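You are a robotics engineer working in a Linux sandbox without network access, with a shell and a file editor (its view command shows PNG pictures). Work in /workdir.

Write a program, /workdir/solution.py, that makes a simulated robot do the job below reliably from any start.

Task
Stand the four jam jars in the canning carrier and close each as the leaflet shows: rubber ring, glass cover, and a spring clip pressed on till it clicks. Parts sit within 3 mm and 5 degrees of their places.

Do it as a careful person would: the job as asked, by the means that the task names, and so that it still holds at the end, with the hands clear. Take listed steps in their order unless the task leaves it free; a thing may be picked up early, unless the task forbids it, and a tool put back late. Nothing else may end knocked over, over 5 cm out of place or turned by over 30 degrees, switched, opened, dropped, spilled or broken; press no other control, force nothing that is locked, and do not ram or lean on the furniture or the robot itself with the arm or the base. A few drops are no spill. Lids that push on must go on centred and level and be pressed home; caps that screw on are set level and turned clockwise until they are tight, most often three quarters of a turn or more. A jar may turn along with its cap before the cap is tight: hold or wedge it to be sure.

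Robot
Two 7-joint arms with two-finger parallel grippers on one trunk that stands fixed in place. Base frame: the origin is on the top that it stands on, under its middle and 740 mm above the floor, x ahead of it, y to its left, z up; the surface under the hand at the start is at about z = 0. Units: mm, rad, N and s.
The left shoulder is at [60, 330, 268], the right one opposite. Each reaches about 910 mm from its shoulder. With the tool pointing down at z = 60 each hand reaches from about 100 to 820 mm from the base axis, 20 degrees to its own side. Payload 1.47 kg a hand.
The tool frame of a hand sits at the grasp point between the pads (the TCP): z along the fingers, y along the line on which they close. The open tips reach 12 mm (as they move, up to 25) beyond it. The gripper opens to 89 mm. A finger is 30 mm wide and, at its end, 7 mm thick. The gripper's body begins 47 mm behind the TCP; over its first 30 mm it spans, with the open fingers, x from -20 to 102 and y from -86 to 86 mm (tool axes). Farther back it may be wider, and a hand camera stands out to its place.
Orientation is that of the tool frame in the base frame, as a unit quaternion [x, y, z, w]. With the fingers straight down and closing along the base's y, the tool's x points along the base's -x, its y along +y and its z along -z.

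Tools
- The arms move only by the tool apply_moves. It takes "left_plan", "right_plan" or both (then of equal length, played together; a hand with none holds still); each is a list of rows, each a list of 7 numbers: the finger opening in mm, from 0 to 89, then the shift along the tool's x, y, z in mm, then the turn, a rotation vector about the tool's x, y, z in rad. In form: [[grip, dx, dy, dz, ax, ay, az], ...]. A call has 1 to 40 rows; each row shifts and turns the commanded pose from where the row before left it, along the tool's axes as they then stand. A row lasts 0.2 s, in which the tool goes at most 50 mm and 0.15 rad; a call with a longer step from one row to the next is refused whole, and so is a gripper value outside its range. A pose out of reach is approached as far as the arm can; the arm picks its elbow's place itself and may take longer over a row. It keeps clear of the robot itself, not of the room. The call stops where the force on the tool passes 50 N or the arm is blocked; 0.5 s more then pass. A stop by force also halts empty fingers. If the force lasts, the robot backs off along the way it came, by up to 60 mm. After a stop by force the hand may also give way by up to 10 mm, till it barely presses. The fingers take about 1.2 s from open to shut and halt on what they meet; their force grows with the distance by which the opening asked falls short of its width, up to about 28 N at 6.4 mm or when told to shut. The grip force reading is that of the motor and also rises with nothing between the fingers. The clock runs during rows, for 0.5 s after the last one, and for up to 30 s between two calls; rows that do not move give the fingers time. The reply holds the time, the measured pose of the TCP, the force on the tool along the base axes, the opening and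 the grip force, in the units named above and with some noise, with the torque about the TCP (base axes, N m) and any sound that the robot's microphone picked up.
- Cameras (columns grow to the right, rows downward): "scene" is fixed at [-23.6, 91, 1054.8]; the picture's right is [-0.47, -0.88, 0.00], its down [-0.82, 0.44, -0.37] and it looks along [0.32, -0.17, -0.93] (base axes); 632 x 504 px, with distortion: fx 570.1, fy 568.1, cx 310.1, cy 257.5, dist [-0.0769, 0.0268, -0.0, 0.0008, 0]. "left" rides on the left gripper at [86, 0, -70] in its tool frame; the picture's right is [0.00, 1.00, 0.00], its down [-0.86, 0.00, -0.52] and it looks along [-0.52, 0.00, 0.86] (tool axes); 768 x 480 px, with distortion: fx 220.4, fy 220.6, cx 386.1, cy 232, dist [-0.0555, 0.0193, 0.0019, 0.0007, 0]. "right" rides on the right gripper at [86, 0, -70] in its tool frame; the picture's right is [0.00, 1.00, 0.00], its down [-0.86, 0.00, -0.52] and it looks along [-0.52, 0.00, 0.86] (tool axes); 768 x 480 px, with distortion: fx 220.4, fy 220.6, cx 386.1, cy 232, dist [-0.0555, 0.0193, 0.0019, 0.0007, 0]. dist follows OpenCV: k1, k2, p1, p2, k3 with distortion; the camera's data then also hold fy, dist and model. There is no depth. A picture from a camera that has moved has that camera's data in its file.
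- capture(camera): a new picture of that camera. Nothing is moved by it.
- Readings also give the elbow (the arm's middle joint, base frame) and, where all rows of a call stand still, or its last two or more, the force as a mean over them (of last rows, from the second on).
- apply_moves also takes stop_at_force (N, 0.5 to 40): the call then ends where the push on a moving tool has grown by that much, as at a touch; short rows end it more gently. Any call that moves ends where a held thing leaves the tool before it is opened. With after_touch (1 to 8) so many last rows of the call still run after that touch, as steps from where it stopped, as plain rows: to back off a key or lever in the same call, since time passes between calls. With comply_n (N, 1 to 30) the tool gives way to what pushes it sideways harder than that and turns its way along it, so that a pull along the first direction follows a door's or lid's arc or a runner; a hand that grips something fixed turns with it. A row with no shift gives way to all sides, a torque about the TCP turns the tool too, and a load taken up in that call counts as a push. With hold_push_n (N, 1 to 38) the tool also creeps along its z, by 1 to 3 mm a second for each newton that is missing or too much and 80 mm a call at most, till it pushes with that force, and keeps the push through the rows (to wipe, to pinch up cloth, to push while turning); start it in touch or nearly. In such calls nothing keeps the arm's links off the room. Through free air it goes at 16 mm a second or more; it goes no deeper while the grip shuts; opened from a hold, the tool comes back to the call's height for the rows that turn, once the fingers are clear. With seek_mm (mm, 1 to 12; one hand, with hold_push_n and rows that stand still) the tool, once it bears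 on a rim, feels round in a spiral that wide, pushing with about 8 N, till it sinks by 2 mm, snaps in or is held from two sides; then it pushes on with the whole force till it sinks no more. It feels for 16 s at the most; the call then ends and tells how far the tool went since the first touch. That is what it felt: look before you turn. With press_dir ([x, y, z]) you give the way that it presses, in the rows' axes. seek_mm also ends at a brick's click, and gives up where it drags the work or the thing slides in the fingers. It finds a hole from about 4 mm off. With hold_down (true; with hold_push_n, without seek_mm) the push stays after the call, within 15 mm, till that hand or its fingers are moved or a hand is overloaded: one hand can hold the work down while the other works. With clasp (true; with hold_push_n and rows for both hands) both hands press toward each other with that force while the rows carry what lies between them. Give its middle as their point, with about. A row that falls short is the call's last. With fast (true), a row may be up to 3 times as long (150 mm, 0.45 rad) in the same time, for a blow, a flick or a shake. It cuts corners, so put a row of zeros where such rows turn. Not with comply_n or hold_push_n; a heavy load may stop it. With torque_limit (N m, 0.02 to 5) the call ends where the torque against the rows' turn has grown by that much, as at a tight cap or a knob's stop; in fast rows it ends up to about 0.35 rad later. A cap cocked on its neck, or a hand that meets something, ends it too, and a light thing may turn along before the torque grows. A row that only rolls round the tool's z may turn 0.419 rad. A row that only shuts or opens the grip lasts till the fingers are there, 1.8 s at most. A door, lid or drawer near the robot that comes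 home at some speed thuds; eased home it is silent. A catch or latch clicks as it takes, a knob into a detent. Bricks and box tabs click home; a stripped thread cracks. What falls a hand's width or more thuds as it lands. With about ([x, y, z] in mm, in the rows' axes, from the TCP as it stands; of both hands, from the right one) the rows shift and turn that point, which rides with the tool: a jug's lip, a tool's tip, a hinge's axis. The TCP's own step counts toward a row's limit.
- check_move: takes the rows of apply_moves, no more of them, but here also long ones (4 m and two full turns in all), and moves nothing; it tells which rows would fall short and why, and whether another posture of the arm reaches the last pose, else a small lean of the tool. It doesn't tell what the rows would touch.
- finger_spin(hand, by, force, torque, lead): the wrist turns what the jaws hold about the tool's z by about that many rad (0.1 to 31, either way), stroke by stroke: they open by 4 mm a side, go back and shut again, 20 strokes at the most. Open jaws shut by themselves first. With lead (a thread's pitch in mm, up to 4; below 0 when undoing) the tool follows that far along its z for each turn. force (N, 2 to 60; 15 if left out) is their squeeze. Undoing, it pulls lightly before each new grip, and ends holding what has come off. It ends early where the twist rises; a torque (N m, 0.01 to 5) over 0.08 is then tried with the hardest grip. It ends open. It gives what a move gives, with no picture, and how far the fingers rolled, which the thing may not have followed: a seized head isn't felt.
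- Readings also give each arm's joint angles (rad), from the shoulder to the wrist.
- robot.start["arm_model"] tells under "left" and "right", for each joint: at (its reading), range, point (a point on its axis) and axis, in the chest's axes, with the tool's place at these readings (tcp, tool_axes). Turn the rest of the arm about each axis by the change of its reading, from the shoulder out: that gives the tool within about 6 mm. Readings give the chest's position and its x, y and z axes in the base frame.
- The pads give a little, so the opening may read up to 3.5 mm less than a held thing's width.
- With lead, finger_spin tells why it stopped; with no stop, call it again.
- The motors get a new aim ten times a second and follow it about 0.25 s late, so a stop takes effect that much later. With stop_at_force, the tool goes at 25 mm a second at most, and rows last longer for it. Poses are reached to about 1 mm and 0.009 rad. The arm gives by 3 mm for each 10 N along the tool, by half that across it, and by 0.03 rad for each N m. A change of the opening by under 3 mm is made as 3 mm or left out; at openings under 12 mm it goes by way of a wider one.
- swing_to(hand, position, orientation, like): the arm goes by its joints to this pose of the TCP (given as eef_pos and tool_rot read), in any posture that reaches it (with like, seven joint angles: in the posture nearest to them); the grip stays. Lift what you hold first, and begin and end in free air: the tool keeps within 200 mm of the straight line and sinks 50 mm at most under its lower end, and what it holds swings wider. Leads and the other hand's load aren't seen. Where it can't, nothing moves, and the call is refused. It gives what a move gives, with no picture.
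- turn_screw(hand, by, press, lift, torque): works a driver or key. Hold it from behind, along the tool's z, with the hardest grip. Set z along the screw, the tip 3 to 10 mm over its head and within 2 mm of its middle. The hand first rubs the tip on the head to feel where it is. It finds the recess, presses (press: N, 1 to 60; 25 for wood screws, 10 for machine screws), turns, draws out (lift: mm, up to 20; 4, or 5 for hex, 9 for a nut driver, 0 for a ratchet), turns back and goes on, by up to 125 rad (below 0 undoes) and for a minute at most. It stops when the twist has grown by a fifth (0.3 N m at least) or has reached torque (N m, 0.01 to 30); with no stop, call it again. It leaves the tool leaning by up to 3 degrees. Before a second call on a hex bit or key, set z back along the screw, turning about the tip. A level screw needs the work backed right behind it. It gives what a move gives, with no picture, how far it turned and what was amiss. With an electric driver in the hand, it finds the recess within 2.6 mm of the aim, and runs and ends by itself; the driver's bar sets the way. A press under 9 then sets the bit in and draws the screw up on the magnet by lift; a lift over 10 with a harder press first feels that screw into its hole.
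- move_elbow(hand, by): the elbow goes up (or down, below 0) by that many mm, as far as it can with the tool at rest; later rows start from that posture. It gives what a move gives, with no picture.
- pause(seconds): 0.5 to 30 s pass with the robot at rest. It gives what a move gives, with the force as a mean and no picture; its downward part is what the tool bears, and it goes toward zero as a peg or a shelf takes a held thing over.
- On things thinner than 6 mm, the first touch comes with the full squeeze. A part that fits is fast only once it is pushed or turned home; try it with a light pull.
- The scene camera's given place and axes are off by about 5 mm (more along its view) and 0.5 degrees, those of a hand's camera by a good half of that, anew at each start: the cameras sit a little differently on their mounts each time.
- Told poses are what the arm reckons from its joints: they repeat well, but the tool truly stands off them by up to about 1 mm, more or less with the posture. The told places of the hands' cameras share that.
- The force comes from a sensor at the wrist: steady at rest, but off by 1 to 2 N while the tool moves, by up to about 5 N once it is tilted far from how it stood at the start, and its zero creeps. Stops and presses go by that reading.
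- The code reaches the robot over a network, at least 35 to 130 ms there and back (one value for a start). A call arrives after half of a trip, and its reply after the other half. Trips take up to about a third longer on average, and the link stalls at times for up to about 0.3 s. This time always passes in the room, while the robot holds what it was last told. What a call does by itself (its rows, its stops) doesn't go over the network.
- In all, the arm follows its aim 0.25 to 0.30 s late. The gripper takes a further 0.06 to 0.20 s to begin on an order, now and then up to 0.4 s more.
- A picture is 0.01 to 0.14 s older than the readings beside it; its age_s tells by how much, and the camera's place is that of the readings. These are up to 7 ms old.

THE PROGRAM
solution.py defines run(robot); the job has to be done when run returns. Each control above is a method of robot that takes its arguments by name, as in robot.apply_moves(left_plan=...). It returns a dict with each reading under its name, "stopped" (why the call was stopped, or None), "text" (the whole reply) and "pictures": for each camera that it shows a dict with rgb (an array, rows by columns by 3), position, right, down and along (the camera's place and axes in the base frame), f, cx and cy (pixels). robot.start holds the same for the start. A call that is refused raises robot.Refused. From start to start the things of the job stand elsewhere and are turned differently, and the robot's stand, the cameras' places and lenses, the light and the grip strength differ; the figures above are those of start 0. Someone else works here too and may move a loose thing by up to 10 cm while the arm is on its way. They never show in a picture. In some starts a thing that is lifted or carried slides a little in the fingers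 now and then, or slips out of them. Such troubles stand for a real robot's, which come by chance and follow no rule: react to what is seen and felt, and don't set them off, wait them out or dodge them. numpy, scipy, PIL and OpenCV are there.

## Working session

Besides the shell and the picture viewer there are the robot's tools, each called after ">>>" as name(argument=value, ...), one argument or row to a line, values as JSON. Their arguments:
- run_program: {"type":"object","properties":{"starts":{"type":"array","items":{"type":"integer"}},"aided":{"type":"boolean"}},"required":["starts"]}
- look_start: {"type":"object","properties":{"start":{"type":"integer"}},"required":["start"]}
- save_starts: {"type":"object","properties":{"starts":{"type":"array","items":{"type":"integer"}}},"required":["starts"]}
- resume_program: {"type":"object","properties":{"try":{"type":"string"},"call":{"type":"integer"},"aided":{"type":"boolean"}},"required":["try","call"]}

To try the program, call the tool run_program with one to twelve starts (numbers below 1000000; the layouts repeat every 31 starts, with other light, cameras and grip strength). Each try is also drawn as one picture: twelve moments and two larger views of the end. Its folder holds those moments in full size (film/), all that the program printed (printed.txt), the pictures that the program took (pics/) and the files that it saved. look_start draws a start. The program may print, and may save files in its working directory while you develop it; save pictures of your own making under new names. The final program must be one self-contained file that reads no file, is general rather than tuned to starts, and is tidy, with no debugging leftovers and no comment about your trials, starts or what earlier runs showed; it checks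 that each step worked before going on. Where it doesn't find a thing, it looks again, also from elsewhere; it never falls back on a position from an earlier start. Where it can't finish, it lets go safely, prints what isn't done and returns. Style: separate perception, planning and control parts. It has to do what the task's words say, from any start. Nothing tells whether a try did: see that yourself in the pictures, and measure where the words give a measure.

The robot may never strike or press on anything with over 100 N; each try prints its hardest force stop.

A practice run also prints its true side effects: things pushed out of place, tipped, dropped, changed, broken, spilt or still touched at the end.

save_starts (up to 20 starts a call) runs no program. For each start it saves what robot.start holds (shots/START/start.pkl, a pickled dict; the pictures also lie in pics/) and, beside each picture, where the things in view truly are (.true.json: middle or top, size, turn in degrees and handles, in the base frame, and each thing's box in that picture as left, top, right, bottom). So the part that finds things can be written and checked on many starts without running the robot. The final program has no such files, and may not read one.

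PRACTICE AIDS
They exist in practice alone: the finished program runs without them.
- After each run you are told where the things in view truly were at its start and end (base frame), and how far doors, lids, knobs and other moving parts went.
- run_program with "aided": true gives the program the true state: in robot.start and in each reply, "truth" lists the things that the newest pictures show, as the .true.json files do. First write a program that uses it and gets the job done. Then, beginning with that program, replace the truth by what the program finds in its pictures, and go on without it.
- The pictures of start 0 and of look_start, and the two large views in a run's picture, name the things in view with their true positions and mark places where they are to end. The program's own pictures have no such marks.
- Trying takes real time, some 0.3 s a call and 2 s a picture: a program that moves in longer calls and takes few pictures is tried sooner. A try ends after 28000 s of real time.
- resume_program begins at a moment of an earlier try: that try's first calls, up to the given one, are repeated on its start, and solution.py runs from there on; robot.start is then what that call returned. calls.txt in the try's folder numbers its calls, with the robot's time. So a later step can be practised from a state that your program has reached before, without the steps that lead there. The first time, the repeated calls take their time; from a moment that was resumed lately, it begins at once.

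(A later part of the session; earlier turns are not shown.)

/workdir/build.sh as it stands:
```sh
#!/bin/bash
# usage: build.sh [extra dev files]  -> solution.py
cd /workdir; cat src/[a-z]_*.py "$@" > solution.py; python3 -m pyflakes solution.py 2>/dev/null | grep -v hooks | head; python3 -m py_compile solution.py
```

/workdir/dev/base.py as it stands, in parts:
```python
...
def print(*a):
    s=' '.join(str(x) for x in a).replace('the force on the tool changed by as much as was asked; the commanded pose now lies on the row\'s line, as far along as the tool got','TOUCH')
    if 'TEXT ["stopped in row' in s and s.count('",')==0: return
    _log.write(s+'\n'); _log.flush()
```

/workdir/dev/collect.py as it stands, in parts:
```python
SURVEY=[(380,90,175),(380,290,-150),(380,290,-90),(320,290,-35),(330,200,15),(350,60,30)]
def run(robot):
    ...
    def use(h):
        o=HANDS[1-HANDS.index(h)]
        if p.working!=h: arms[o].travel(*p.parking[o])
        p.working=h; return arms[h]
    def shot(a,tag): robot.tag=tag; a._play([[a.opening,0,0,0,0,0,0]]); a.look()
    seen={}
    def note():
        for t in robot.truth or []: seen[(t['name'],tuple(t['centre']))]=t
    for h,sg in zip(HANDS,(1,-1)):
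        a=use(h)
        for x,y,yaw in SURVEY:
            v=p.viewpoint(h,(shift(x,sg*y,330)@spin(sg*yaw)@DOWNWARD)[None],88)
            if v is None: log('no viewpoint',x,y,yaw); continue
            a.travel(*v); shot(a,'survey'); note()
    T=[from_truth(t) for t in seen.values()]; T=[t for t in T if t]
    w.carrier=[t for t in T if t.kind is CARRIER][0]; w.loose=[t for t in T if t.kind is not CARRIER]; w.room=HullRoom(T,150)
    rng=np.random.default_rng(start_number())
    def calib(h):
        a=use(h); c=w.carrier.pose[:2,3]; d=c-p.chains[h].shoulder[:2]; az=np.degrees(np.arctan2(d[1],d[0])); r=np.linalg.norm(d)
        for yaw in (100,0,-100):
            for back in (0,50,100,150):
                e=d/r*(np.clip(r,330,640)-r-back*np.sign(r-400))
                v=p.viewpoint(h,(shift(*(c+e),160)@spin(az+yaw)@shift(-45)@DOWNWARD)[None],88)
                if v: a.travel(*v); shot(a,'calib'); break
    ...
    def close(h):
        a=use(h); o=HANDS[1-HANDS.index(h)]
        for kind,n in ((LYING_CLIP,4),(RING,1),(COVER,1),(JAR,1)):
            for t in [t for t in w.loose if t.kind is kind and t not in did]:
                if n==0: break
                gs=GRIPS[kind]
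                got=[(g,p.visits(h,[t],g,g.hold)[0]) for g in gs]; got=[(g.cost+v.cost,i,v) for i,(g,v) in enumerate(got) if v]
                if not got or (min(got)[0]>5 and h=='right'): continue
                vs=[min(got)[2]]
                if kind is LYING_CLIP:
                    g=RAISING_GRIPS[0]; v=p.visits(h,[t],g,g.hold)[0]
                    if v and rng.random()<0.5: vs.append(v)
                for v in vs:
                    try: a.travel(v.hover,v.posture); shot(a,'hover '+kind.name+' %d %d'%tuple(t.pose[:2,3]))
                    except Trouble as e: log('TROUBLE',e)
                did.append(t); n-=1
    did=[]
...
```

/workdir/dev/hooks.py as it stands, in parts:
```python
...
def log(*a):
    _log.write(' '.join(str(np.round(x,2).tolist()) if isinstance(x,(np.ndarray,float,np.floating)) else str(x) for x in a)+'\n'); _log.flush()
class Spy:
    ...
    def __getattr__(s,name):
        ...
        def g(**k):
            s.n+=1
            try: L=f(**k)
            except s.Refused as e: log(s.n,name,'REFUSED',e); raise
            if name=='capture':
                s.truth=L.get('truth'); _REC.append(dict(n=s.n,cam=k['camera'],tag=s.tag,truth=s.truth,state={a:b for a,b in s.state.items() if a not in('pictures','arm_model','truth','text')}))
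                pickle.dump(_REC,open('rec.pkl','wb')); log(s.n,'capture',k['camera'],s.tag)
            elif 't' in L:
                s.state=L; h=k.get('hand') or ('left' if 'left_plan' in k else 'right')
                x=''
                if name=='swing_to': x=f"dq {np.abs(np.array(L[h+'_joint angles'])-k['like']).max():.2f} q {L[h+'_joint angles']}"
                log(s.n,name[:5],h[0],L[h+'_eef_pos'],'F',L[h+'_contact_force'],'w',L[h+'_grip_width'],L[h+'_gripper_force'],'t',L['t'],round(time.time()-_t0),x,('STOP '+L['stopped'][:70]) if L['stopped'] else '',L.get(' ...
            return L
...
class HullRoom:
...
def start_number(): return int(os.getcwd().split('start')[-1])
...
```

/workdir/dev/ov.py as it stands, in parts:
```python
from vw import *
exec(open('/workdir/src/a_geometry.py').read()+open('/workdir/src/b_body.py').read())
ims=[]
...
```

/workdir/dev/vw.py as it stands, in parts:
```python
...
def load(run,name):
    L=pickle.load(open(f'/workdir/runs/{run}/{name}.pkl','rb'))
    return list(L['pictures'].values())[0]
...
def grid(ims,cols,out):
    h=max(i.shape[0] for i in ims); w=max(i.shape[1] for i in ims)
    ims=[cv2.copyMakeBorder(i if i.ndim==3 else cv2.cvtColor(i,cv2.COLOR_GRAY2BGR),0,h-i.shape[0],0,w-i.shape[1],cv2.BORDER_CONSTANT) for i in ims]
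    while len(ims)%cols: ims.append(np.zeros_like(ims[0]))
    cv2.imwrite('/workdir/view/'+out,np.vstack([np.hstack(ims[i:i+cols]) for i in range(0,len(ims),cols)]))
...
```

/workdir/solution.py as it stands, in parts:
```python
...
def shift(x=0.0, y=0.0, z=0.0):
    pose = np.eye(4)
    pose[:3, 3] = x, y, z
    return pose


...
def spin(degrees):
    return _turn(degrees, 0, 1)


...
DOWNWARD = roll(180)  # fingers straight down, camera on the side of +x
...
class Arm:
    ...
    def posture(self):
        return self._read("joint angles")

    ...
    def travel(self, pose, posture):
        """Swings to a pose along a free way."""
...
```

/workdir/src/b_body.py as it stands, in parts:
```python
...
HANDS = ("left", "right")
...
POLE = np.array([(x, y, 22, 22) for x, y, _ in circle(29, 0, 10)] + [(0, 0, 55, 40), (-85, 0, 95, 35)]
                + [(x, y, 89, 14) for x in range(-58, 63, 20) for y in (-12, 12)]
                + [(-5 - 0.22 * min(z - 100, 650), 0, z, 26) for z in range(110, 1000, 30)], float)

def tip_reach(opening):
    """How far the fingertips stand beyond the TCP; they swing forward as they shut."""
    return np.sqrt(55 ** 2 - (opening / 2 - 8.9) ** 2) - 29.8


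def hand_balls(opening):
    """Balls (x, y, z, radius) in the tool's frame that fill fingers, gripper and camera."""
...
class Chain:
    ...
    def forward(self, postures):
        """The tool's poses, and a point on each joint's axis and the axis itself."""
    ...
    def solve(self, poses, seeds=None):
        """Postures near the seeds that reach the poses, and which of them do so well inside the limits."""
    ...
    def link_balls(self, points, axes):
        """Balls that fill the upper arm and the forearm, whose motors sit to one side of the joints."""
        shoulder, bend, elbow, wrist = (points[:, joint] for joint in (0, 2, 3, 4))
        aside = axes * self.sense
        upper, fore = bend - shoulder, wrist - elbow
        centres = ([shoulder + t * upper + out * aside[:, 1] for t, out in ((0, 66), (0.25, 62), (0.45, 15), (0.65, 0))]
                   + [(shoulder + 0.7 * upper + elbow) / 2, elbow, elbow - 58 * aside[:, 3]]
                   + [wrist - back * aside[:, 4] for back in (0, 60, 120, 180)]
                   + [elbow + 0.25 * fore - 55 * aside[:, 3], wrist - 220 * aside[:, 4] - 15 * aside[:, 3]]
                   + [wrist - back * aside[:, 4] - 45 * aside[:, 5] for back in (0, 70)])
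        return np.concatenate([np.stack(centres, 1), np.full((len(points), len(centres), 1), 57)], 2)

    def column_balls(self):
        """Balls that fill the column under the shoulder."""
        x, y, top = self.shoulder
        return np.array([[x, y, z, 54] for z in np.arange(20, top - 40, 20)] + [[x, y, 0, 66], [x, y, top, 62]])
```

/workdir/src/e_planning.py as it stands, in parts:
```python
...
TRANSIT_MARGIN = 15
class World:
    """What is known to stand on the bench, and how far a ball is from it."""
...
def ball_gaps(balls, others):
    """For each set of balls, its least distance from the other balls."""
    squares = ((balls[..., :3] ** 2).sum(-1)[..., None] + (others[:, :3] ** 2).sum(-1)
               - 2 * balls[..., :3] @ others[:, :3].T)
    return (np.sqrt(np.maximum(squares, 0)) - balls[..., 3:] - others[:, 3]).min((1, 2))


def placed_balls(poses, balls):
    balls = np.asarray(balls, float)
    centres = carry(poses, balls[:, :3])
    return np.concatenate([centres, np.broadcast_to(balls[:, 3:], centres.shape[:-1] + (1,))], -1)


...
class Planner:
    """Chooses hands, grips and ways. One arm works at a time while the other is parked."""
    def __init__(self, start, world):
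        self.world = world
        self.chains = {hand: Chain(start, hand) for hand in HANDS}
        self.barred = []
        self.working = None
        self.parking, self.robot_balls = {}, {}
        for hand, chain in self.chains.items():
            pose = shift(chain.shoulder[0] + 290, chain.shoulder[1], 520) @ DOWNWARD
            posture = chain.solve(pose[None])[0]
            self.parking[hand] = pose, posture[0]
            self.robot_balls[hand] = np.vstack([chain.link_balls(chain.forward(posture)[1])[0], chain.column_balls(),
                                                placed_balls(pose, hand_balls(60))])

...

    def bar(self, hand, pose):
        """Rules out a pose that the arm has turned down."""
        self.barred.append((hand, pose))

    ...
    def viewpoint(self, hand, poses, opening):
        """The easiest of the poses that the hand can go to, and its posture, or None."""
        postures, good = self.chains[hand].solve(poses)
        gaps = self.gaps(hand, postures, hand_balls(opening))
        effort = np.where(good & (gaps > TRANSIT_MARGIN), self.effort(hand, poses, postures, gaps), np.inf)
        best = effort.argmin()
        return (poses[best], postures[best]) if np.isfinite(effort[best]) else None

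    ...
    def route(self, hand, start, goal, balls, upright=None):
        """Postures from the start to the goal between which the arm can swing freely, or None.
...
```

View /workdir/view/a.png

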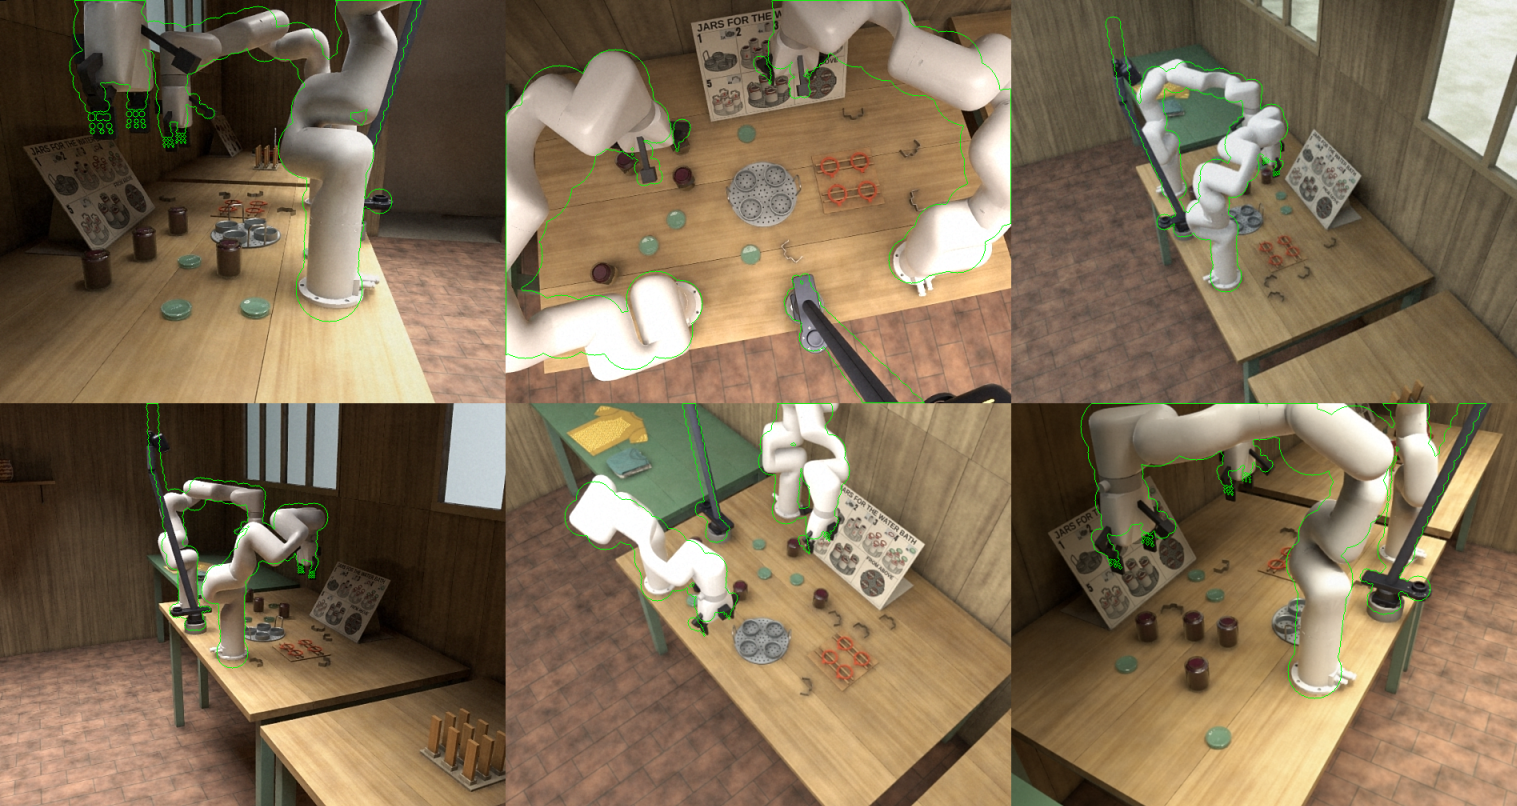

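```bash
cd /workdir/src; python3 - <<'E'
s=open('b_body.py').read()
s=s.replace("((0, 66), (0.25, 62), (0.45, 15), (0.65, 0))","((0, 72), (0.3, 76), (0.45, 15), (0.65, 0))")
open('b_body.py','w').write(s)
s=open('e_planning.py').read()
a=s.index("        self.parking, self.robot_balls"); b=s.index("    def bar(self")
s=s[:a]+'''        self.parking, self.resting = {}, {}
        for hand, chain in self.chains.items():
            pose = shift(chain.shoulder[0] + 290, chain.shoulder[1], 520) @ DOWNWARD
            self.parking[hand] = pose, chain.solve(pose[None])[0][0]
            self.rest(hand, np.array(start[f"{hand}_joint angles"]))

    def rest(self, hand, posture):
        """Notes how an arm stands while the other one works."""
        chain = self.chains[hand]
        tool, points, axes = chain.forward(posture[None])
        self.resting[hand] = np.vstack([chain.link_balls(points, axes)[0], chain.column_balls(),
                                        placed_balls(tool[0], hand_balls(80))])

    def gaps(self, hand, postures, balls, without=(), on_bench=False):
        """For each posture, the least distance of arm and hand from anything else."""
        chain = self.chains[hand]
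        tool, points, axes = chain.forward(postures)
        own, links = placed_balls(tool, balls), chain.link_balls(points, axes)
        body = np.concatenate([own, links], 1)
        over_bench = own[..., 2] - own[..., 3] + np.where(on_bench & (balls[:, 3] < 10), TRANSIT_MARGIN, 0)
        return np.min([self.world.gaps(body, without), over_bench.min(1),
                       ball_gaps(body, np.vstack([POLE, self.resting[other(hand)]])) - 5,
                       ball_gaps(own, chain.column_balls()), ball_gaps(own, links[:, :4])], 0)

'''+s[b:]
s=s.replace('''    squares = ((balls[..., :3] ** 2).sum(-1)[..., None] + (others[:, :3] ** 2).sum(-1)
               - 2 * balls[..., :3] @ others[:, :3].T)
    return (np.sqrt(np.maximum(squares, 0)) - balls[..., 3:] - others[:, 3]).min((1, 2))
''','''    a, b = balls.astype(np.float32), np.swapaxes(others, -1, -2).astype(np.float32)
    squares = ((a[..., :3] ** 2).sum(-1, keepdims=True) + (b[..., :3, :] ** 2).sum(-2, keepdims=True)
               - 2 * a[..., :3] @ b[..., :3, :])
    return (np.sqrt(np.maximum(squares, 0)) - a[..., 3:] - b[..., 3:, :]).min((1, 2))
''')
open('e_planning.py','w').write(s)
s=open('b_body.py').read()
s=s.replace("def tip_reach(",'''def other(hand):
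    return HANDS[1 - HANDS.index(hand)]


def tip_reach(''')
open('b_body.py','w').write(s)
s=open('/workdir/dev/collect.py').read()
s=s.replace("SURVEY=[(380,90,175),(380,290,-150),(380,290,-90),(320,290,-35),(330,200,15),(350,60,30)]","""SURVEY=[(380,90,175),(380,290,-150),(380,290,-90),(340,300,-35),(390,190,15),(360,60,30)]
class Prior:
    def __init__(s,p):
        b=np.vstack(list(p.resting.values())); s.hi=max(480,(b[:,1]+b[:,3]).max()+40); s.lo=min(-480,(b[:,1]-b[:,3]).min()-40)
    def gaps(s,b): return np.minimum(s.hi-b[...,1],b[...,1]-s.lo)-b[...,3]""")
s=s.replace("arms[o].travel(*p.parking[o])","arms[o].travel(*p.parking[o]); p.rest(o,p.parking[o][1])").replace("    seen={}\n","    seen={}; w.room=Prior(p)\n")
s=s.replace("(shift(x,sg*y,330)@spin(sg*yaw)@DOWNWARD)[None],88)\n","(shift(x,sg*y,330)@spin(sg*yaw)@DOWNWARD)[None],88) or p.viewpoint(h,(shift(x+50,sg*y,330)@spin(sg*yaw)@DOWNWARD)[None],88)\n")
s=s.replace("w.room=HullRoom(T,150)","w.room=HullRoom(T,150 if start_number()%31==16 else 190)")
s=s.replace("except Trouble as e: log('TROUBLE',e)\n                did","except Trouble as e: log('TROUBLE',e,h,v.hover[:3].ravel(),v.posture,p.gaps(h,v.posture[None],hand_balls(88)))\n                did")
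open('/workdir/dev/collect.py','w').write(s)
s=open('/workdir/dev/hooks.py').read()
s=s.replace("L['stopped'][:70]","L['stopped'][:120]").replace("log(s.n,name,'REFUSED',e)","log(s.n,name,'REFUSED',e,k)")
open('/workdir/dev/hooks.py','w').write(s)
E
cd /workdir; ./build.sh dev/hooks.py dev/collect.py; cat > dev/t1.py <<'E'
import os; os.chdir('/tmp')
exec(open('/workdir/solution.py').read())
for i in range(31):
    s=pickle.load(open(f'/workdir/shots/{i}/start.pkl','rb')); w=World(); p=Planner(s,w); w.room=Prior(p); out=[]
    cur={h:np.array(s[h+'_joint angles']) for h in HANDS}
    for h,sg in zip(HANDS,(1,-1)):
        o=other(h); r=p.route(o,cur[o],p.parking[o][1],hand_balls(88)); out.append('X' if r is None else len(r)); cur[o]=p.parking[o][1]; p.rest(o,cur[o])
        for x,y,yaw in SURVEY:
            v=p.viewpoint(h,(shift(x,sg*y,330)@spin(sg*yaw)@DOWNWARD)[None],88)
            if v is None: out.append('-'); continue
            r=p.route(h,cur[h],v[1],hand_balls(88)); cur[h]=v[1]; out.append('X' if r is None else len(r))
    print(i,''.join(map(str,out)),round(w.room.hi),round(w.room.lo),end=' | ')
E
python3 dev/t1.py
```

```text
0 22222222222222 529 -558 | 1 222222223----2 653 -480 | 2 222222223----2 592 -480 | 3 222222223----2 670 -480 | 4 22222222222222 498 -537 | 5 22222222222222 566 -544 | 6 22----23222222 480 -665 | 7 222222223----2 662 -480 | 8 22322-32222222 491 -674 | 9 22----23222222 480 -655 | 10 23----233----2 480 -480 | 11 22----23222222 480 -833 | 12 22222222222222 568 -653 | 13 222222223----2 575 -480 | 14 22222222222222 509 -585 | 15 222222223----2 641 -480 | 16 22----23222222 480 -618 | 17 22222222222222 514 -584 | 18 22----23222222 480 -647 | 19 22----23222222 480 -651 | 20 22----23222222 480 -814 | 21 322222223----2 518 -480 | 22 22----23222222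 480 -853 | 23 222222223----2 661 -480 | 24 22222222232--3 667 -483 | 25 22222222222222 511 -517 | 26 222222223----2 637 -480 | 27 222222223----2 572 -480 | 28 222222223----2 636 -480 | 29 222222223----2 517 -480 | 30 22222222222222 504 -559 | 
```

```bash
cd /workdir; cat > dev/t1.py <<'E'
import os; os.chdir('/tmp')
exec(open('/workdir/solution.py').read())
s=pickle.load(open(f'/workdir/shots/16/start.pkl','rb')); w=World(); p=Planner(s,w); c=p.chains['left']
def ext(q):
    T,P,A=c.forward(np.array([q])); b=c.link_balls(P,A)[0]; return round((b[:,1]+b[:,3]).max()),(b[:,1]+b[:,3]).argmax()
for q in ([0.367, -0.634, 0.024, 2.306, 0.005, 1.471, 0.49],[0.152, -0.749, 0.003, 2.375, 0.0, 1.508, -0.454],s['left_joint angles'],p.parking['left'][1]): print(ext(q))
for x,y,yaw in SURVEY: print(x,y,ext(c.solve((shift(x,y,330)@spin(yaw)@DOWNWARD)[None])[0][0]))
E
python3 dev/t1.py
```

```text
(487, np.int64(6))
(469, np.int64(6))
(429, np.int64(6))
(445, np.int64(6))
380 90 (450, np.int64(6))
380 290 (457, np.int64(6))
380 290 (457, np.int64(6))
340 300 (460, np.int64(6))
390 190 (467, np.int64(6))
360 60 (446, np.int64(6))
```

```bash
cd /workdir; sed -i 's/(390,190,15)/(410,190,15)/; s/max(480,/max(492,/; s/min(-480,/min(-492,/' dev/collect.py; ./build.sh dev/hooks.py dev/collect.py
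```

```text
(no output)
```

>>> run_program(
  starts=[16,1,4,8,12,22,23,9,6,30],
  aided=true,
)

```text
start 16: the program ran to its end; ended at 98 s after 84 calls; force stops 0; side effects: none; picture: runs/012_start16/film.png
truly, at the start (base frame, mm): canning carrier middle [513.0, -192.0, 33.0], turned 46.0 degrees; fresh jam jar middle [19.0, -131.0, 38.0], turned -33.0 degrees; rubber sealing ring middle [721.0, -61.0, 17.0], turned 2.0 degrees; glass cover middle [383.0, 89.0, 6.0], turned 134.0 degrees; fresh jam jar middle [309.0, -129.0, 38.0], turned 129.0 degrees; rubber sealing ring middle [795.0, -62.0, 17.0], turned -2.0 degrees; glass cover middle [147.0, 91.0, 6.0], turned -27.0 degrees; fresh jam jar middle [269.0, 171.0, 38.0], turned 108.0 degrees; rubber sealing ring middle [714.0, 20.0, 17.0], turned -1.0 degrees; glass cover middle [281.0, 11.0, 6.0], turned -69.0 degrees; fresh jam jar middle [524.0, 80.0, 38.0], turned 94.0 degrees; rubber sealing ring middle [795.0, 21.0, 17.0], turned 0.0 degrees; glass cover middle [216.0, -283.0, 6.0], turned -142.0 degrees; spring clip middle [708.0, 119.0, 7.0], turned 176.0 degrees; spring clip middle [743.0, 222.0, 7.0], turned 177.0 degrees; spring clip middle [611.0, 80.0, 7.0], turned 155.0 degrees
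truly, at the end (base frame, mm): canning carrier middle [513.0, -192.0, 33.0], turned 46.0 degrees; fresh jam jar middle [19.0, -131.0, 38.0], turned -33.0 degrees; rubber sealing ring middle [721.0, -61.0, 17.0], turned 2.0 degrees; glass cover middle [383.0, 89.0, 6.0], turned 134.0 degrees; fresh jam jar middle [309.0, -129.0, 38.0], turned 129.0 degrees; rubber sealing ring middle [795.0, -62.0, 17.0], turned -2.0 degrees; glass cover middle [147.0, 91.0, 6.0], turned -27.0 degrees; fresh jam jar middle [269.0, 171.0, 38.0], turned 108.0 degrees; rubber sealing ring middle [714.0, 20.0, 17.0], turned -1.0 degrees; glass cover middle [281.0, 11.0, 6.0], turned -69.0 degrees; fresh jam jar middle [524.0, 80.0, 38.0], turned 94.0 degrees; rubber sealing ring middle [795.0, 21.0, 17.0], turned 0.0 degrees; glass cover middle [216.0, -283.0, 6.0], turned -142.0 degrees; spring clip middle [708.0, 119.0, 7.0], turned 176.0 degrees; spring clip middle [743.0, 222.0, 7.0], turned 177.0 degrees; spring clip middle [611.0, 80.0, 7.0], turned 155.0 degrees

start 1: the program ran to its end; ended at 118 s after 90 calls; force stops 0; side effects: none; picture: runs/012_start1/film.png
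truly, at the start (base frame, mm): canning carrier middle [278.0, 40.0, 33.0], turned 117.0 degrees; fresh jam jar middle [273.0, 281.0, 38.0], turned 66.0 degrees; rubber sealing ring middle [280.0, -155.0, 17.0], turned -90.0 degrees; glass cover middle [91.0, 154.0, 6.0], turned 6.0 degrees; fresh jam jar middle [470.0, 51.0, 38.0], turned -61.0 degrees; rubber sealing ring middle [280.0, -245.0, 17.0], turned -90.0 degrees; glass cover middle [331.0, 452.0, 6.0], turned 69.0 degrees; fresh jam jar middle [487.0, 236.0, 38.0], turned 21.0 degrees; rubber sealing ring middle [370.0, -155.0, 17.0], turned -90.0 degrees; glass cover middle [372.0, 250.0, 6.0], turned -17.0 degrees; fresh jam jar middle [523.0, 383.0, 38.0], turned -23.0 degrees; rubber sealing ring middle [370.0, -245.0, 17.0], turned -90.0 degrees; glass cover middle [196.0, 421.0, 6.0], turned -50.0 degrees; spring clip middle [429.0, -374.0, 7.0], turned -61.0 degrees; spring clip middle [313.0, -415.0, 7.0], turned -133.0 degrees; spring clip middle [177.0, -196.0, 7.0], turned -35.0 degrees
truly, at the end (base frame, mm): canning carrier middle [278.0, 40.0, 33.0], turned 117.0 degrees; fresh jam jar middle [273.0, 281.0, 38.0], turned 66.0 degrees; rubber sealing ring middle [280.0, -155.0, 17.0], turned -90.0 degrees; glass cover middle [91.0, 154.0, 6.0], turned 6.0 degrees; fresh jam jar middle [470.0, 51.0, 38.0], turned -61.0 degrees; rubber sealing ring middle [280.0, -245.0, 17.0], turned -90.0 degrees; glass cover middle [331.0, 452.0, 6.0], turned 69.0 degrees; fresh jam jar middle [487.0, 236.0, 38.0], turned 21.0 degrees; rubber sealing ring middle [370.0, -155.0, 17.0], turned -90.0 degrees; glass cover middle [372.0, 250.0, 6.0], turned -17.0 degrees; fresh jam jar middle [523.0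, 383.0, 38.0], turned -23.0 degrees; rubber sealing ring middle [370.0, -245.0, 17.0], turned -90.0 degrees; glass cover middle [196.0, 421.0, 6.0], turned -50.0 degrees; spring clip middle [429.0, -374.0, 7.0], turned -61.0 degrees; spring clip middle [313.0, -415.0, 7.0], turned -133.0 degrees; spring clip middle [177.0, -196.0, 7.0], turned -35.0 degrees

start 4: the program ran to its end; ended at 109 s after 90 calls; force stops 0; side effects: none; picture: runs/012_start4/film.png
truly, at the start (base frame, mm): canning carrier middle [285.0, -80.0, 33.0], turned 95.0 degrees; fresh jam jar middle [105.0, 203.0, 38.0], turned 175.0 degrees; rubber sealing ring middle [285.0, -263.0, 17.0], turned -97.0 degrees; glass cover middle [247.0, 322.0, 6.0], turned 171.0 degrees; fresh jam jar middle [532.0, 285.0, 38.0], turned 133.0 degrees; rubber sealing ring middle [280.0, -342.0, 17.0], turned -89.0 degrees; glass cover middle [182.0, 95.0, 6.0], turned 15.0 degrees; fresh jam jar middle [515.0, 130.0, 38.0], turned -87.0 degrees; rubber sealing ring middle [369.0, -258.0, 17.0], turned -91.0 degrees; glass cover middle [482.0, -89.0, 6.0], turned -89.0 degrees; fresh jam jar middle [302.0, 119.0, 38.0], turned 179.0 degrees; rubber sealing ring middle [370.0, -345.0, 17.0], turned -90.0 degrees; glass cover middle [298.0, 406.0, 6.0], turned 148.0 degrees; spring clip middle [566.0, -376.0, 7.0], turned 88.0 degrees; spring clip middle [501.0, -465.0, 7.0], turned 163.0 degrees; spring clip middle [178.0, -512.0, 7.0], turned -25.0 degrees
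truly, at the end (base frame, mm): canning carrier middle [285.0, -80.0, 33.0], turned 95.0 degrees; fresh jam jar middle [105.0, 203.0, 38.0], turned 175.0 degrees; rubber sealing ring middle [285.0, -263.0, 17.0], turned -97.0 degrees; glass cover middle [247.0, 322.0, 6.0], turned 171.0 degrees; fresh jam jar middle [532.0, 285.0, 38.0], turned 133.0 degrees; rubber sealing ring middle [280.0, -342.0, 17.0], turned -89.0 degrees; glass cover middle [182.0, 95.0, 6.0], turned 15.0 degrees; fresh jam jar middle [515.0, 130.0, 38.0], turned -87.0 degrees; rubber sealing ring middle [369.0, -258.0, 17.0], turned -91.0 degrees; glass cover middle [482.0, -89.0, 6.0], turned -89.0 degrees; fresh jam jar middle [302.0, 119.0, 38.0], turned 179.0 degrees; rubber sealing ring middle [370.0, -345.0, 17.0], turned -90.0 degrees; glass cover middle [298.0, 406.0, 6.0], turned 148.0 degrees; spring clip middle [566.0, -376.0, 7.0], turned 88.0 degrees; spring clip middle [501.0, -465.0, 7.0], turned 163.0 degrees; spring clip middle [178.0, -512.0, 7.0], turned -25.0 degrees

start 8: the program ran to its end; ended at 122 s after 96 calls; force stops 0; side effects: none; picture: runs/012_start8/film.png
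truly, at the start (base frame, mm): canning carrier middle [371.0, 42.0, 33.0], turned -93.0 degrees; fresh jam jar middle [158.0, 381.0, 38.0], turned 145.0 degrees; rubber sealing ring middle [283.0, -159.0, 17.0], turned -95.0 degrees; glass cover middle [240.0, 239.0, 6.0], turned -60.0 degrees; fresh jam jar middle [461.0, 382.0, 38.0], turned 77.0 degrees; rubber sealing ring middle [290.0, -243.0, 17.0], turned -88.0 degrees; glass cover middle [191.0, 150.0, 6.0], turned -110.0 degrees; fresh jam jar middle [445.0, 264.0, 38.0], turned 159.0 degrees; rubber sealing ring middle [372.0, -156.0, 17.0], turned -90.0 degrees; glass cover middle [556.0, 203.0, 6.0], turned -100.0 degrees; fresh jam jar middle [329.0, 201.0, 38.0], turned 161.0 degrees; rubber sealing ring middle [370.0, -245.0, 17.0], turned -90.0 degrees; glass cover middle [541.0, 113.0, 6.0], turned 9.0 degrees; spring clip middle [387.0, -412.0, 7.0], turned 30.0 degrees; spring clip middle [130.0, -195.0, 7.0], turned 66.0 degrees; spring clip middle [552.0, -244.0, 7.0], turned 31.0 degrees
truly, at the end (base frame, mm): canning carrier middle [371.0, 42.0, 33.0], turned -93.0 degrees; fresh jam jar middle [158.0, 381.0, 38.0], turned 145.0 degrees; rubber sealing ring middle [283.0, -159.0, 17.0], turned -95.0 degrees; glass cover middle [240.0, 239.0, 6.0], turned -60.0 degrees; fresh jam jar middle [461.0, 382.0, 38.0], turned 77.0 degrees; rubber sealing ring middle [290.0, -243.0, 17.0], turned -88.0 degrees; glass cover middle [191.0, 150.0, 6.0], turned -110.0 degrees; fresh jam jar middle [445.0, 264.0, 38.0], turned 159.0 degrees; rubber sealing ring middle [372.0, -156.0, 17.0], turned -90.0 degrees; glass cover middle [556.0, 203.0, 6.0], turned -100.0 degrees; fresh jam jar middle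 [329.0, 201.0, 38.0], turned 161.0 degrees; rubber sealing ring middle [370.0, -245.0, 17.0], turned -90.0 degrees; glass cover middle [541.0, 113.0, 6.0], turned 9.0 degrees; spring clip middle [387.0, -412.0, 7.0], turned 30.0 degrees; spring clip middle [130.0, -195.0, 7.0], turned 66.0 degrees; spring clip middle [552.0, -244.0, 7.0], turned 31.0 degrees

start 12: the program ran to its end; ended at 112 s after 90 calls; force stops 0; side effects: none; picture: runs/012_start12/film.png
truly, at the start (base frame, mm): canning carrier middle [267.0, -157.0, 33.0], turned 18.0 degrees; fresh jam jar middle [380.0, 165.0, 38.0], turned -14.0 degrees; rubber sealing ring middle [279.0, -371.0, 17.0], turned -89.0 degrees; fresh jam jar middle [455.0, 20.0, 38.0], turned -174.0 degrees; rubber sealing ring middle [280.0, -445.0, 17.0], turned -90.0 degrees; glass cover middle [270.0, 50.0, 6.0], turned -27.0 degrees; fresh jam jar middle [399.0, 347.0, 38.0], turned -64.0 degrees; rubber sealing ring middle [370.0, -355.0, 17.0], turned -90.0 degrees; glass cover middle [485.0, 209.0, 6.0], turned -6.0 degrees; fresh jam jar middle [161.0, 28.0, 38.0], turned 138.0 degrees; rubber sealing ring middle [371.0, -438.0, 17.0], turned -92.0 degrees; glass cover middle [373.0, 12.0, 6.0], turned 89.0 degrees; spring clip middle [114.0, -455.0, 7.0], turned 99.0 degrees; spring clip middle [355.0, -555.0, 7.0], turned 42.0 degrees; spring clip middle [518.0, -199.0, 7.0], turned -66.0 degrees; spring clip middle [501.0, -317.0, 7.0], turned -112.0 degrees
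truly, at the end (base frame, mm): canning carrier middle [267.0, -157.0, 33.0], turned 18.0 degrees; fresh jam jar middle [380.0, 165.0, 38.0], turned -14.0 degrees; rubber sealing ring middle [279.0, -371.0, 17.0], turned -89.0 degrees; glass cover middle [70.0, 159.0, 6.0], turned -93.0 degrees; fresh jam jar middle [455.0, 20.0, 38.0], turned -174.0 degrees; rubber sealing ring middle [280.0, -445.0, 17.0], turned -90.0 degrees; glass cover middle [270.0, 50.0, 6.0], turned -27.0 degrees; fresh jam jar middle [399.0, 347.0, 38.0], turned -64.0 degrees; rubber sealing ring middle [370.0, -355.0, 17.0], turned -90.0 degrees; glass cover middle [485.0, 209.0, 6.0], turned -6.0 degrees; fresh jam jar middle [161.0, 28.0, 38.0], turned 138.0 degrees; rubber sealing ring middle [371.0, -438.0, 17.0], turned -92.0 degrees; glass cover middle [373.0, 12.0, 6.0], turned 89.0 degrees; spring clip middle [114.0, -455.0, 7.0], turned 99.0 degrees; spring clip middle [355.0, -555.0, 7.0], turned 42.0 degrees; spring clip middle [518.0, -199.0, 7.0], turned -66.0 degrees

start 22: the program ran to its end; ended at 119 s after 92 calls; force stops 0; side effects: none; picture: runs/012_start22/film.png
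truly, at the start (base frame, mm): canning carrier middle [165.0, -156.0, 33.0], turned 169.0 degrees; fresh jam jar middle [355.0, -181.0, 38.0], turned -14.0 degrees; rubber sealing ring middle [280.0, -455.0, 17.0], turned -90.0 degrees; glass cover middle [446.0, 168.0, 6.0], turned -96.0 degrees; fresh jam jar middle [212.0, 108.0, 38.0], turned -60.0 degrees; rubber sealing ring middle [285.0, -534.0, 17.0], turned -92.0 degrees; glass cover middle [531.0, -38.0, 6.0], turned 58.0 degrees; fresh jam jar middle [483.0, -140.0, 38.0], turned 73.0 degrees; rubber sealing ring middle [370.0, -455.0, 17.0], turned -90.0 degrees; glass cover middle [542.0, -372.0, 6.0], turned -67.0 degrees; fresh jam jar middle [440.0, -51.0, 38.0], turned -6.0 degrees; rubber sealing ring middle [370.0, -545.0, 17.0], turned -90.0 degrees; glass cover middle [374.0, 49.0, 6.0], turned -100.0 degrees; spring clip middle [85.0, -505.0, 7.0], turned 4.0 degrees; spring clip middle [210.0, -763.0, 7.0], turned 24.0 degrees; spring clip middle [193.0, -597.0, 7.0], turned -38.0 degrees
truly, at the end (base frame, mm): canning carrier middle [165.0, -156.0, 33.0], turned 169.0 degrees; fresh jam jar middle [355.0, -181.0, 38.0], turned -14.0 degrees; rubber sealing ring middle [280.0, -455.0, 17.0], turned -90.0 degrees; glass cover middle [446.0, 168.0, 6.0], turned -96.0 degrees; fresh jam jar middle [212.0, 108.0, 38.0], turned -60.0 degrees; rubber sealing ring middle [285.0, -534.0, 17.0], turned -92.0 degrees; glass cover middle [531.0, -38.0, 6.0], turned 58.0 degrees; fresh jam jar middle [483.0, -140.0, 38.0], turned 73.0 degrees; rubber sealing ring middle [370.0, -455.0, 17.0], turned -90.0 degrees; glass cover middle [542.0, -372.0, 6.0], turned -67.0 degrees; fresh jam jar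 middle [440.0, -51.0, 38.0], turned -6.0 degrees; rubber sealing ring middle [370.0, -545.0, 17.0], turned -90.0 degrees; glass cover middle [374.0, 49.0, 6.0], turned -100.0 degrees; spring clip middle [85.0, -505.0, 7.0], turned 4.0 degrees; spring clip middle [210.0, -763.0, 7.0], turned 24.0 degrees; spring clip middle [193.0, -597.0, 7.0], turned -38.0 degrees

start 23: the program ran to its end; ended at 121 s after 93 calls; force stops 0; side effects: none; picture: runs/012_start23/film.png
truly, at the start (base frame, mm): canning carrier middle [167.0, 156.0, 33.0], turned 92.0 degrees; fresh jam jar middle [293.0, 494.0, 38.0], turned -104.0 degrees; rubber sealing ring middle [289.0, -58.0, 17.0], turned -94.0 degrees; glass cover middle [458.0, 172.0, 6.0], turned 101.0 degrees; fresh jam jar middle [314.0, 329.0, 38.0], turned -169.0 degrees; rubber sealing ring middle [285.0, -142.0, 17.0], turned -90.0 degrees; glass cover middle [162.0, 608.0, 6.0], turned -79.0 degrees; fresh jam jar middle [404.0, 352.0, 38.0], turned 106.0 degrees; rubber sealing ring middle [370.0, -55.0, 17.0], turned -90.0 degrees; glass cover middle [569.0, 111.0, 6.0], turned -177.0 degrees; fresh jam jar middle [509.0, 415.0, 38.0], turned 43.0 degrees; rubber sealing ring middle [370.0, -145.0, 17.0], turned -90.0 degrees; glass cover middle [486.0, 530.0, 6.0], turned 87.0 degrees; spring clip middle [94.0, -84.0, 7.0], turned -7.0 degrees; spring clip middle [441.0, -281.0, 7.0], turned -13.0 degrees; spring clip middle [524.0, 27.0, 7.0], turned -83.0 degrees
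truly, at the end (base frame, mm): canning carrier middle [167.0, 156.0, 33.0], turned 92.0 degrees; fresh jam jar middle [293.0, 494.0, 38.0], turned -104.0 degrees; rubber sealing ring middle [289.0, -58.0, 17.0], turned -94.0 degrees; glass cover middle [458.0, 172.0, 6.0], turned 101.0 degrees; fresh jam jar middle [314.0, 329.0, 38.0], turned -169.0 degrees; rubber sealing ring middle [285.0, -142.0, 17.0], turned -90.0 degrees; glass cover middle [162.0, 608.0, 6.0], turned -79.0 degrees; fresh jam jar middle [404.0, 352.0, 38.0], turned 106.0 degrees; rubber sealing ring middle [370.0, -55.0, 17.0], turned -90.0 degrees; glass cover middle [569.0, 111.0, 6.0], turned -177.0 degrees; fresh jam jar middle [509.0, 415.0, 38.0], turned 43.0 degrees; rubber sealing ring middle [370.0, -145.0, 17.0], turned -90.0 degrees; glass cover middle [486.0, 530.0, 6.0], turned 87.0 degrees; spring clip middle [94.0, -84.0, 7.0], turned -7.0 degrees; spring clip middle [441.0, -281.0, 7.0], turned -13.0 degrees; spring clip middle [524.0, 27.0, 7.0], turned -83.0 degrees

start 9: the program ran to its end; ended at 112 s after 89 calls; force stops 0; side effects: none; picture: runs/012_start9/film.png
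truly, at the start (base frame, mm): canning carrier middle [290.0, -288.0, 33.0], turned -16.0 degrees; fresh jam jar middle [293.0, 180.0, 38.0], turned -172.0 degrees; rubber sealing ring middle [283.0, -471.0, 17.0], turned -86.0 degrees; glass cover middle [439.0, 177.0, 6.0], turned 62.0 degrees; fresh jam jar middle [298.0, -87.0, 38.0], turned -90.0 degrees; rubber sealing ring middle [280.0, -545.0, 17.0], turned -90.0 degrees; glass cover middle [91.0, 129.0, 6.0], turned -167.0 degrees; fresh jam jar middle [330.0, -5.0, 38.0], turned 90.0 degrees; rubber sealing ring middle [370.0, -455.0, 17.0], turned -90.0 degrees; glass cover middle [195.0, -95.0, 6.0], turned 26.0 degrees; fresh jam jar middle [466.0, -30.0, 38.0], turned 165.0 degrees; rubber sealing ring middle [370.0, -545.0, 17.0], turned -90.0 degrees; glass cover middle [284.0, 80.0, 6.0], turned 168.0 degrees; spring clip middle [181.0, -599.0, 7.0], turned -175.0 degrees; spring clip middle [475.0, -443.0, 7.0], turned -94.0 degrees; spring clip middle [298.0, -716.0, 7.0], turned 109.0 degrees
truly, at the end (base frame, mm): canning carrier middle [290.0, -288.0, 33.0], turned -16.0 degrees; fresh jam jar middle [293.0, 180.0, 38.0], turned -172.0 degrees; rubber sealing ring middle [283.0, -471.0, 17.0], turned -86.0 degrees; glass cover middle [439.0, 177.0, 6.0], turned 62.0 degrees; fresh jam jar middle [298.0, -87.0, 38.0], turned -90.0 degrees; rubber sealing ring middle [280.0, -545.0, 17.0], turned -90.0 degrees; glass cover middle [91.0, 129.0, 6.0], turned -167.0 degrees; fresh jam jar middle [330.0, -5.0, 38.0], turned 90.0 degrees; rubber sealing ring middle [370.0, -455.0, 17.0], turned -90.0 degrees; glass cover middle [195.0, -95.0, 6.0], turned 26.0 degrees; fresh jam jar middle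 [466.0, -30.0, 38.0], turned 165.0 degrees; rubber sealing ring middle [370.0, -545.0, 17.0], turned -90.0 degrees; glass cover middle [284.0, 80.0, 6.0], turned 168.0 degrees; spring clip middle [181.0, -599.0, 7.0], turned -175.0 degrees; spring clip middle [475.0, -443.0, 7.0], turned -94.0 degrees; spring clip middle [298.0, -716.0, 7.0], turned 109.0 degrees

start 6: the program ran to its end; ended at 112 s after 90 calls; force stops 0; side effects: none; picture: runs/012_start6/film.png
truly, at the start (base frame, mm): canning carrier middle [264.0, -265.0, 33.0], turned -8.0 degrees; fresh jam jar middle [273.0, -98.0, 38.0], turned 53.0 degrees; rubber sealing ring middle [284.0, -461.0, 17.0], turned -94.0 degrees; glass cover middle [617.0, -47.0, 6.0], turned -56.0 degrees; fresh jam jar middle [414.0, 116.0, 38.0], turned 164.0 degrees; rubber sealing ring middle [280.0, -545.0, 17.0], turned -90.0 degrees; glass cover middle [207.0, 207.0, 6.0], turned 48.0 degrees; fresh jam jar middle [433.0, -139.0, 38.0], turned -84.0 degrees; rubber sealing ring middle [370.0, -455.0, 17.0], turned -90.0 degrees; glass cover middle [305.0, 77.0, 6.0], turned 30.0 degrees; fresh jam jar middle [462.0, 5.0, 38.0], turned 12.0 degrees; rubber sealing ring middle [370.0, -545.0, 17.0], turned -90.0 degrees; glass cover middle [105.0, 31.0, 6.0], turned -56.0 degrees; spring clip middle [485.0, -451.0, 7.0], turned -160.0 degrees; spring clip middle [497.0, -574.0, 7.0], turned -98.0 degrees; spring clip middle [448.0, -280.0, 7.0], turned -85.0 degrees
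truly, at the end (base frame, mm): canning carrier middle [264.0, -265.0, 33.0], turned -8.0 degrees; fresh jam jar middle [273.0, -98.0, 38.0], turned 53.0 degrees; rubber sealing ring middle [284.0, -461.0, 17.0], turned -94.0 degrees; glass cover middle [617.0, -47.0, 6.0], turned -56.0 degrees; fresh jam jar middle [414.0, 116.0, 38.0], turned 164.0 degrees; rubber sealing ring middle [280.0, -545.0, 17.0], turned -90.0 degrees; glass cover middle [207.0, 207.0, 6.0], turned 48.0 degrees; fresh jam jar middle [433.0, -139.0, 38.0], turned -84.0 degrees; rubber sealing ring middle [370.0, -455.0, 17.0], turned -90.0 degrees; glass cover middle [305.0, 77.0, 6.0], turned 30.0 degrees; fresh jam jar middle [462.0, 5.0, 38.0], turned 12.0 degrees; rubber sealing ring middle [370.0, -545.0, 17.0], turned -90.0 degrees; glass cover middle [105.0, 31.0, 6.0], turned -56.0 degrees; spring clip middle [485.0, -451.0, 7.0], turned -160.0 degrees; spring clip middle [497.0, -574.0, 7.0], turned -98.0 degrees; spring clip middle [448.0, -280.0, 7.0], turned -85.0 degrees

start 30: the program ran to its end; ended at 127 s after 101 calls; force stops 0; side effects: none; picture: runs/012_start30/film.png
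truly, at the start (base frame, mm): canning carrier middle [239.0, -79.0, 33.0], turned -95.0 degrees; fresh jam jar middle [86.0, 125.0, 38.0], turned -164.0 degrees; rubber sealing ring middle [186.0, -261.0, 17.0], turned -96.0 degrees; glass cover middle [446.0, 201.0, 6.0], turned -40.0 degrees; fresh jam jar middle [416.0, 332.0, 38.0], turned -85.0 degrees; rubber sealing ring middle [180.0, -345.0, 17.0], turned -90.0 degrees; glass cover middle [234.0, 233.0, 6.0], turned 121.0 degrees; fresh jam jar middle [204.0, 139.0, 38.0], turned 29.0 degrees; rubber sealing ring middle [270.0, -255.0, 17.0], turned -90.0 degrees; glass cover middle [410.0, 22.0, 6.0], turned 43.0 degrees; fresh jam jar middle [-8.0, 161.0, 38.0], turned -137.0 degrees; rubber sealing ring middle [271.0, -338.0, 17.0], turned -87.0 degrees; glass cover middle [339.0, 154.0, 6.0], turned -140.0 degrees; spring clip middle [470.0, -243.0, 7.0], turned -84.0 degrees; spring clip middle [449.0, -108.0, 7.0], turned 144.0 degrees; spring clip middle [468.0, -378.0, 7.0], turned -92.0 degrees
truly, at the end (base frame, mm): canning carrier middle [239.0, -79.0, 33.0], turned -95.0 degrees; fresh jam jar middle [86.0, 125.0, 38.0], turned -164.0 degrees; rubber sealing ring middle [186.0, -261.0, 17.0], turned -96.0 degrees; glass cover middle [432.0, 208.0, 6.0], turned -31.0 degrees; fresh jam jar middle [416.0, 332.0, 38.0], turned -85.0 degrees; rubber sealing ring middle [180.0, -345.0, 17.0], turned -90.0 degrees; glass cover middle [234.0, 233.0, 6.0], turned 121.0 degrees; fresh jam jar middle [204.0, 139.0, 38.0], turned 29.0 degrees; rubber sealing ring middle [270.0, -255.0, 17.0], turned -90.0 degrees; glass cover middle [404.0, 23.0, 6.0], turned 50.0 degrees; fresh jam jar middle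 [-8.0, 161.0, 38.0], turned -137.0 degrees; rubber sealing ring middle [271.0, -338.0, 17.0], turned -87.0 degrees; glass cover middle [339.0, 154.0, 6.0], turned -140.0 degrees; spring clip middle [470.0, -243.0, 7.0], turned -84.0 degrees; spring clip middle [449.0, -108.0, 7.0], turned 144.0 degrees; spring clip middle [468.0, -378.0, 7.0], turned -92.0 degrees
```

```bash
cd /workdir/runs; grep -H 'TROUBLE\|REFUSED\|STOP\|no ' 012*/log.txt | cut -c1-420
```

```text
012_start16/log.txt:no calib view right 100
012_start16/log.txt:TROUBLE there is no free way for the arm left [-0.5, -0.87, -0.0, 19.0, -0.87, 0.5, 0.0, -131.0, 0.0, 0.0, -1.0, 169.14] [1.66, 0.05, 0.0, 2.16, 0.0, 0.93, -0.43] [14.01]
012_start30/log.txt:95 swing_to REFUSED it found no way there; nothing moved {'hand': 'left', 'position': [149.72019689031333, -257.1868390385671, 93.40525222529028], 'like': [1.366523801022506, 0.5874058624238319, 0.010705333415131246, 1.6189260999549937, 0.1533858299734363, 0.9821665416170484, 1.182493651904453], 'orientation': [0.9961969233988567, -0.052208468483931986, -0.06966087492121549, -0.0036507717575345404
012_start30/log.txt:TROUBLE the arm refused a swing (it found no way there; nothing moved) left [0.98, -0.1, -0.14, 149.72, -0.1, -0.99, 0.01, -257.19, -0.14, 0.0, -0.99, 93.41] [1.37, 0.59, 0.01, 1.62, 0.15, 0.98, 1.18] [6.99]
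012_start4/log.txt:66 swing_to REFUSED it found no way there; nothing moved {'hand': 'right', 'position': [104.0999519658439, 203.24116714390135, 169.38607801760514], 'like': [1.2620323223731624, 0.28290388933384136, 0.03943502531901322, 1.9165100463415916, 0.6059803461669406, 1.0372392356996407, 1.221497833398944], 'orientation': [0.9576621969425485, -0.12607862007251908, -0.25660481229257065, -0.03378266443126175]}
012_start4/log.txt:TROUBLE the arm refused a swing (it found no way there; nothing moved) right [0.84, -0.26, -0.48, 104.1, -0.22, -0.97, 0.13, 203.24, -0.5, 0.0, -0.87, 169.39] [1.26, 0.28, 0.04, 1.92, 0.61, 1.04, 1.22] [10.18]
```

```bash
cd /workdir/dev; cat > data.py <<'E'
import pickle,json,glob,os,cv2,numpy as np
def recs(run):
    R=pickle.load(open(f'/workdir/runs/{run}/rec.pkl','rb'))
    fs=sorted(f for f in glob.glob(f'/workdir/runs/{run}/pics/*.png') if not os.path.basename(f).startswith('000_'))
    fs.sort(key=lambda f:int(os.path.basename(f).split('_')[0]))
    assert len(fs)>=len(R),(len(fs),len(R))
    for r,f in zip(R,fs): r['file']=f; assert r['cam'] in f
    return R
def pic(f):
    f=f['file'] if isinstance(f,dict) else f
    p=json.load(open(f[:-4]+'.json')); p={k:(np.array(v) if isinstance(v,list) else v) for k,v in p.items()}; p['rgb']=cv2.imread(f)[...,::-1].copy(); return p
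def start(run):
    i=int(run.split('start')[-1]); f=f'/workdir/runs/{run}/start.pkl'
    return pickle.load(open(f if os.path.exists(f) else f'/workdir/shots/{i}/start.pkl','rb'))
E
python3 - <<'E'
from vw import *; from data import *
ims=[cv2.resize(cv2.imread(r['file']),None,fx=.62,fy=.62,interpolation=cv2.INTER_AREA) for r in recs('012_start1') if r['tag']=='survey']
ims+=[cv2.resize(cv2.imread(r['file']),None,fx=.62,fy=.62,interpolation=cv2.INTER_AREA) for r in recs('012_start16') if r['tag']=='survey'][:4]
grid(ims,4,'a.png')
E
```

```text
(no output)
```

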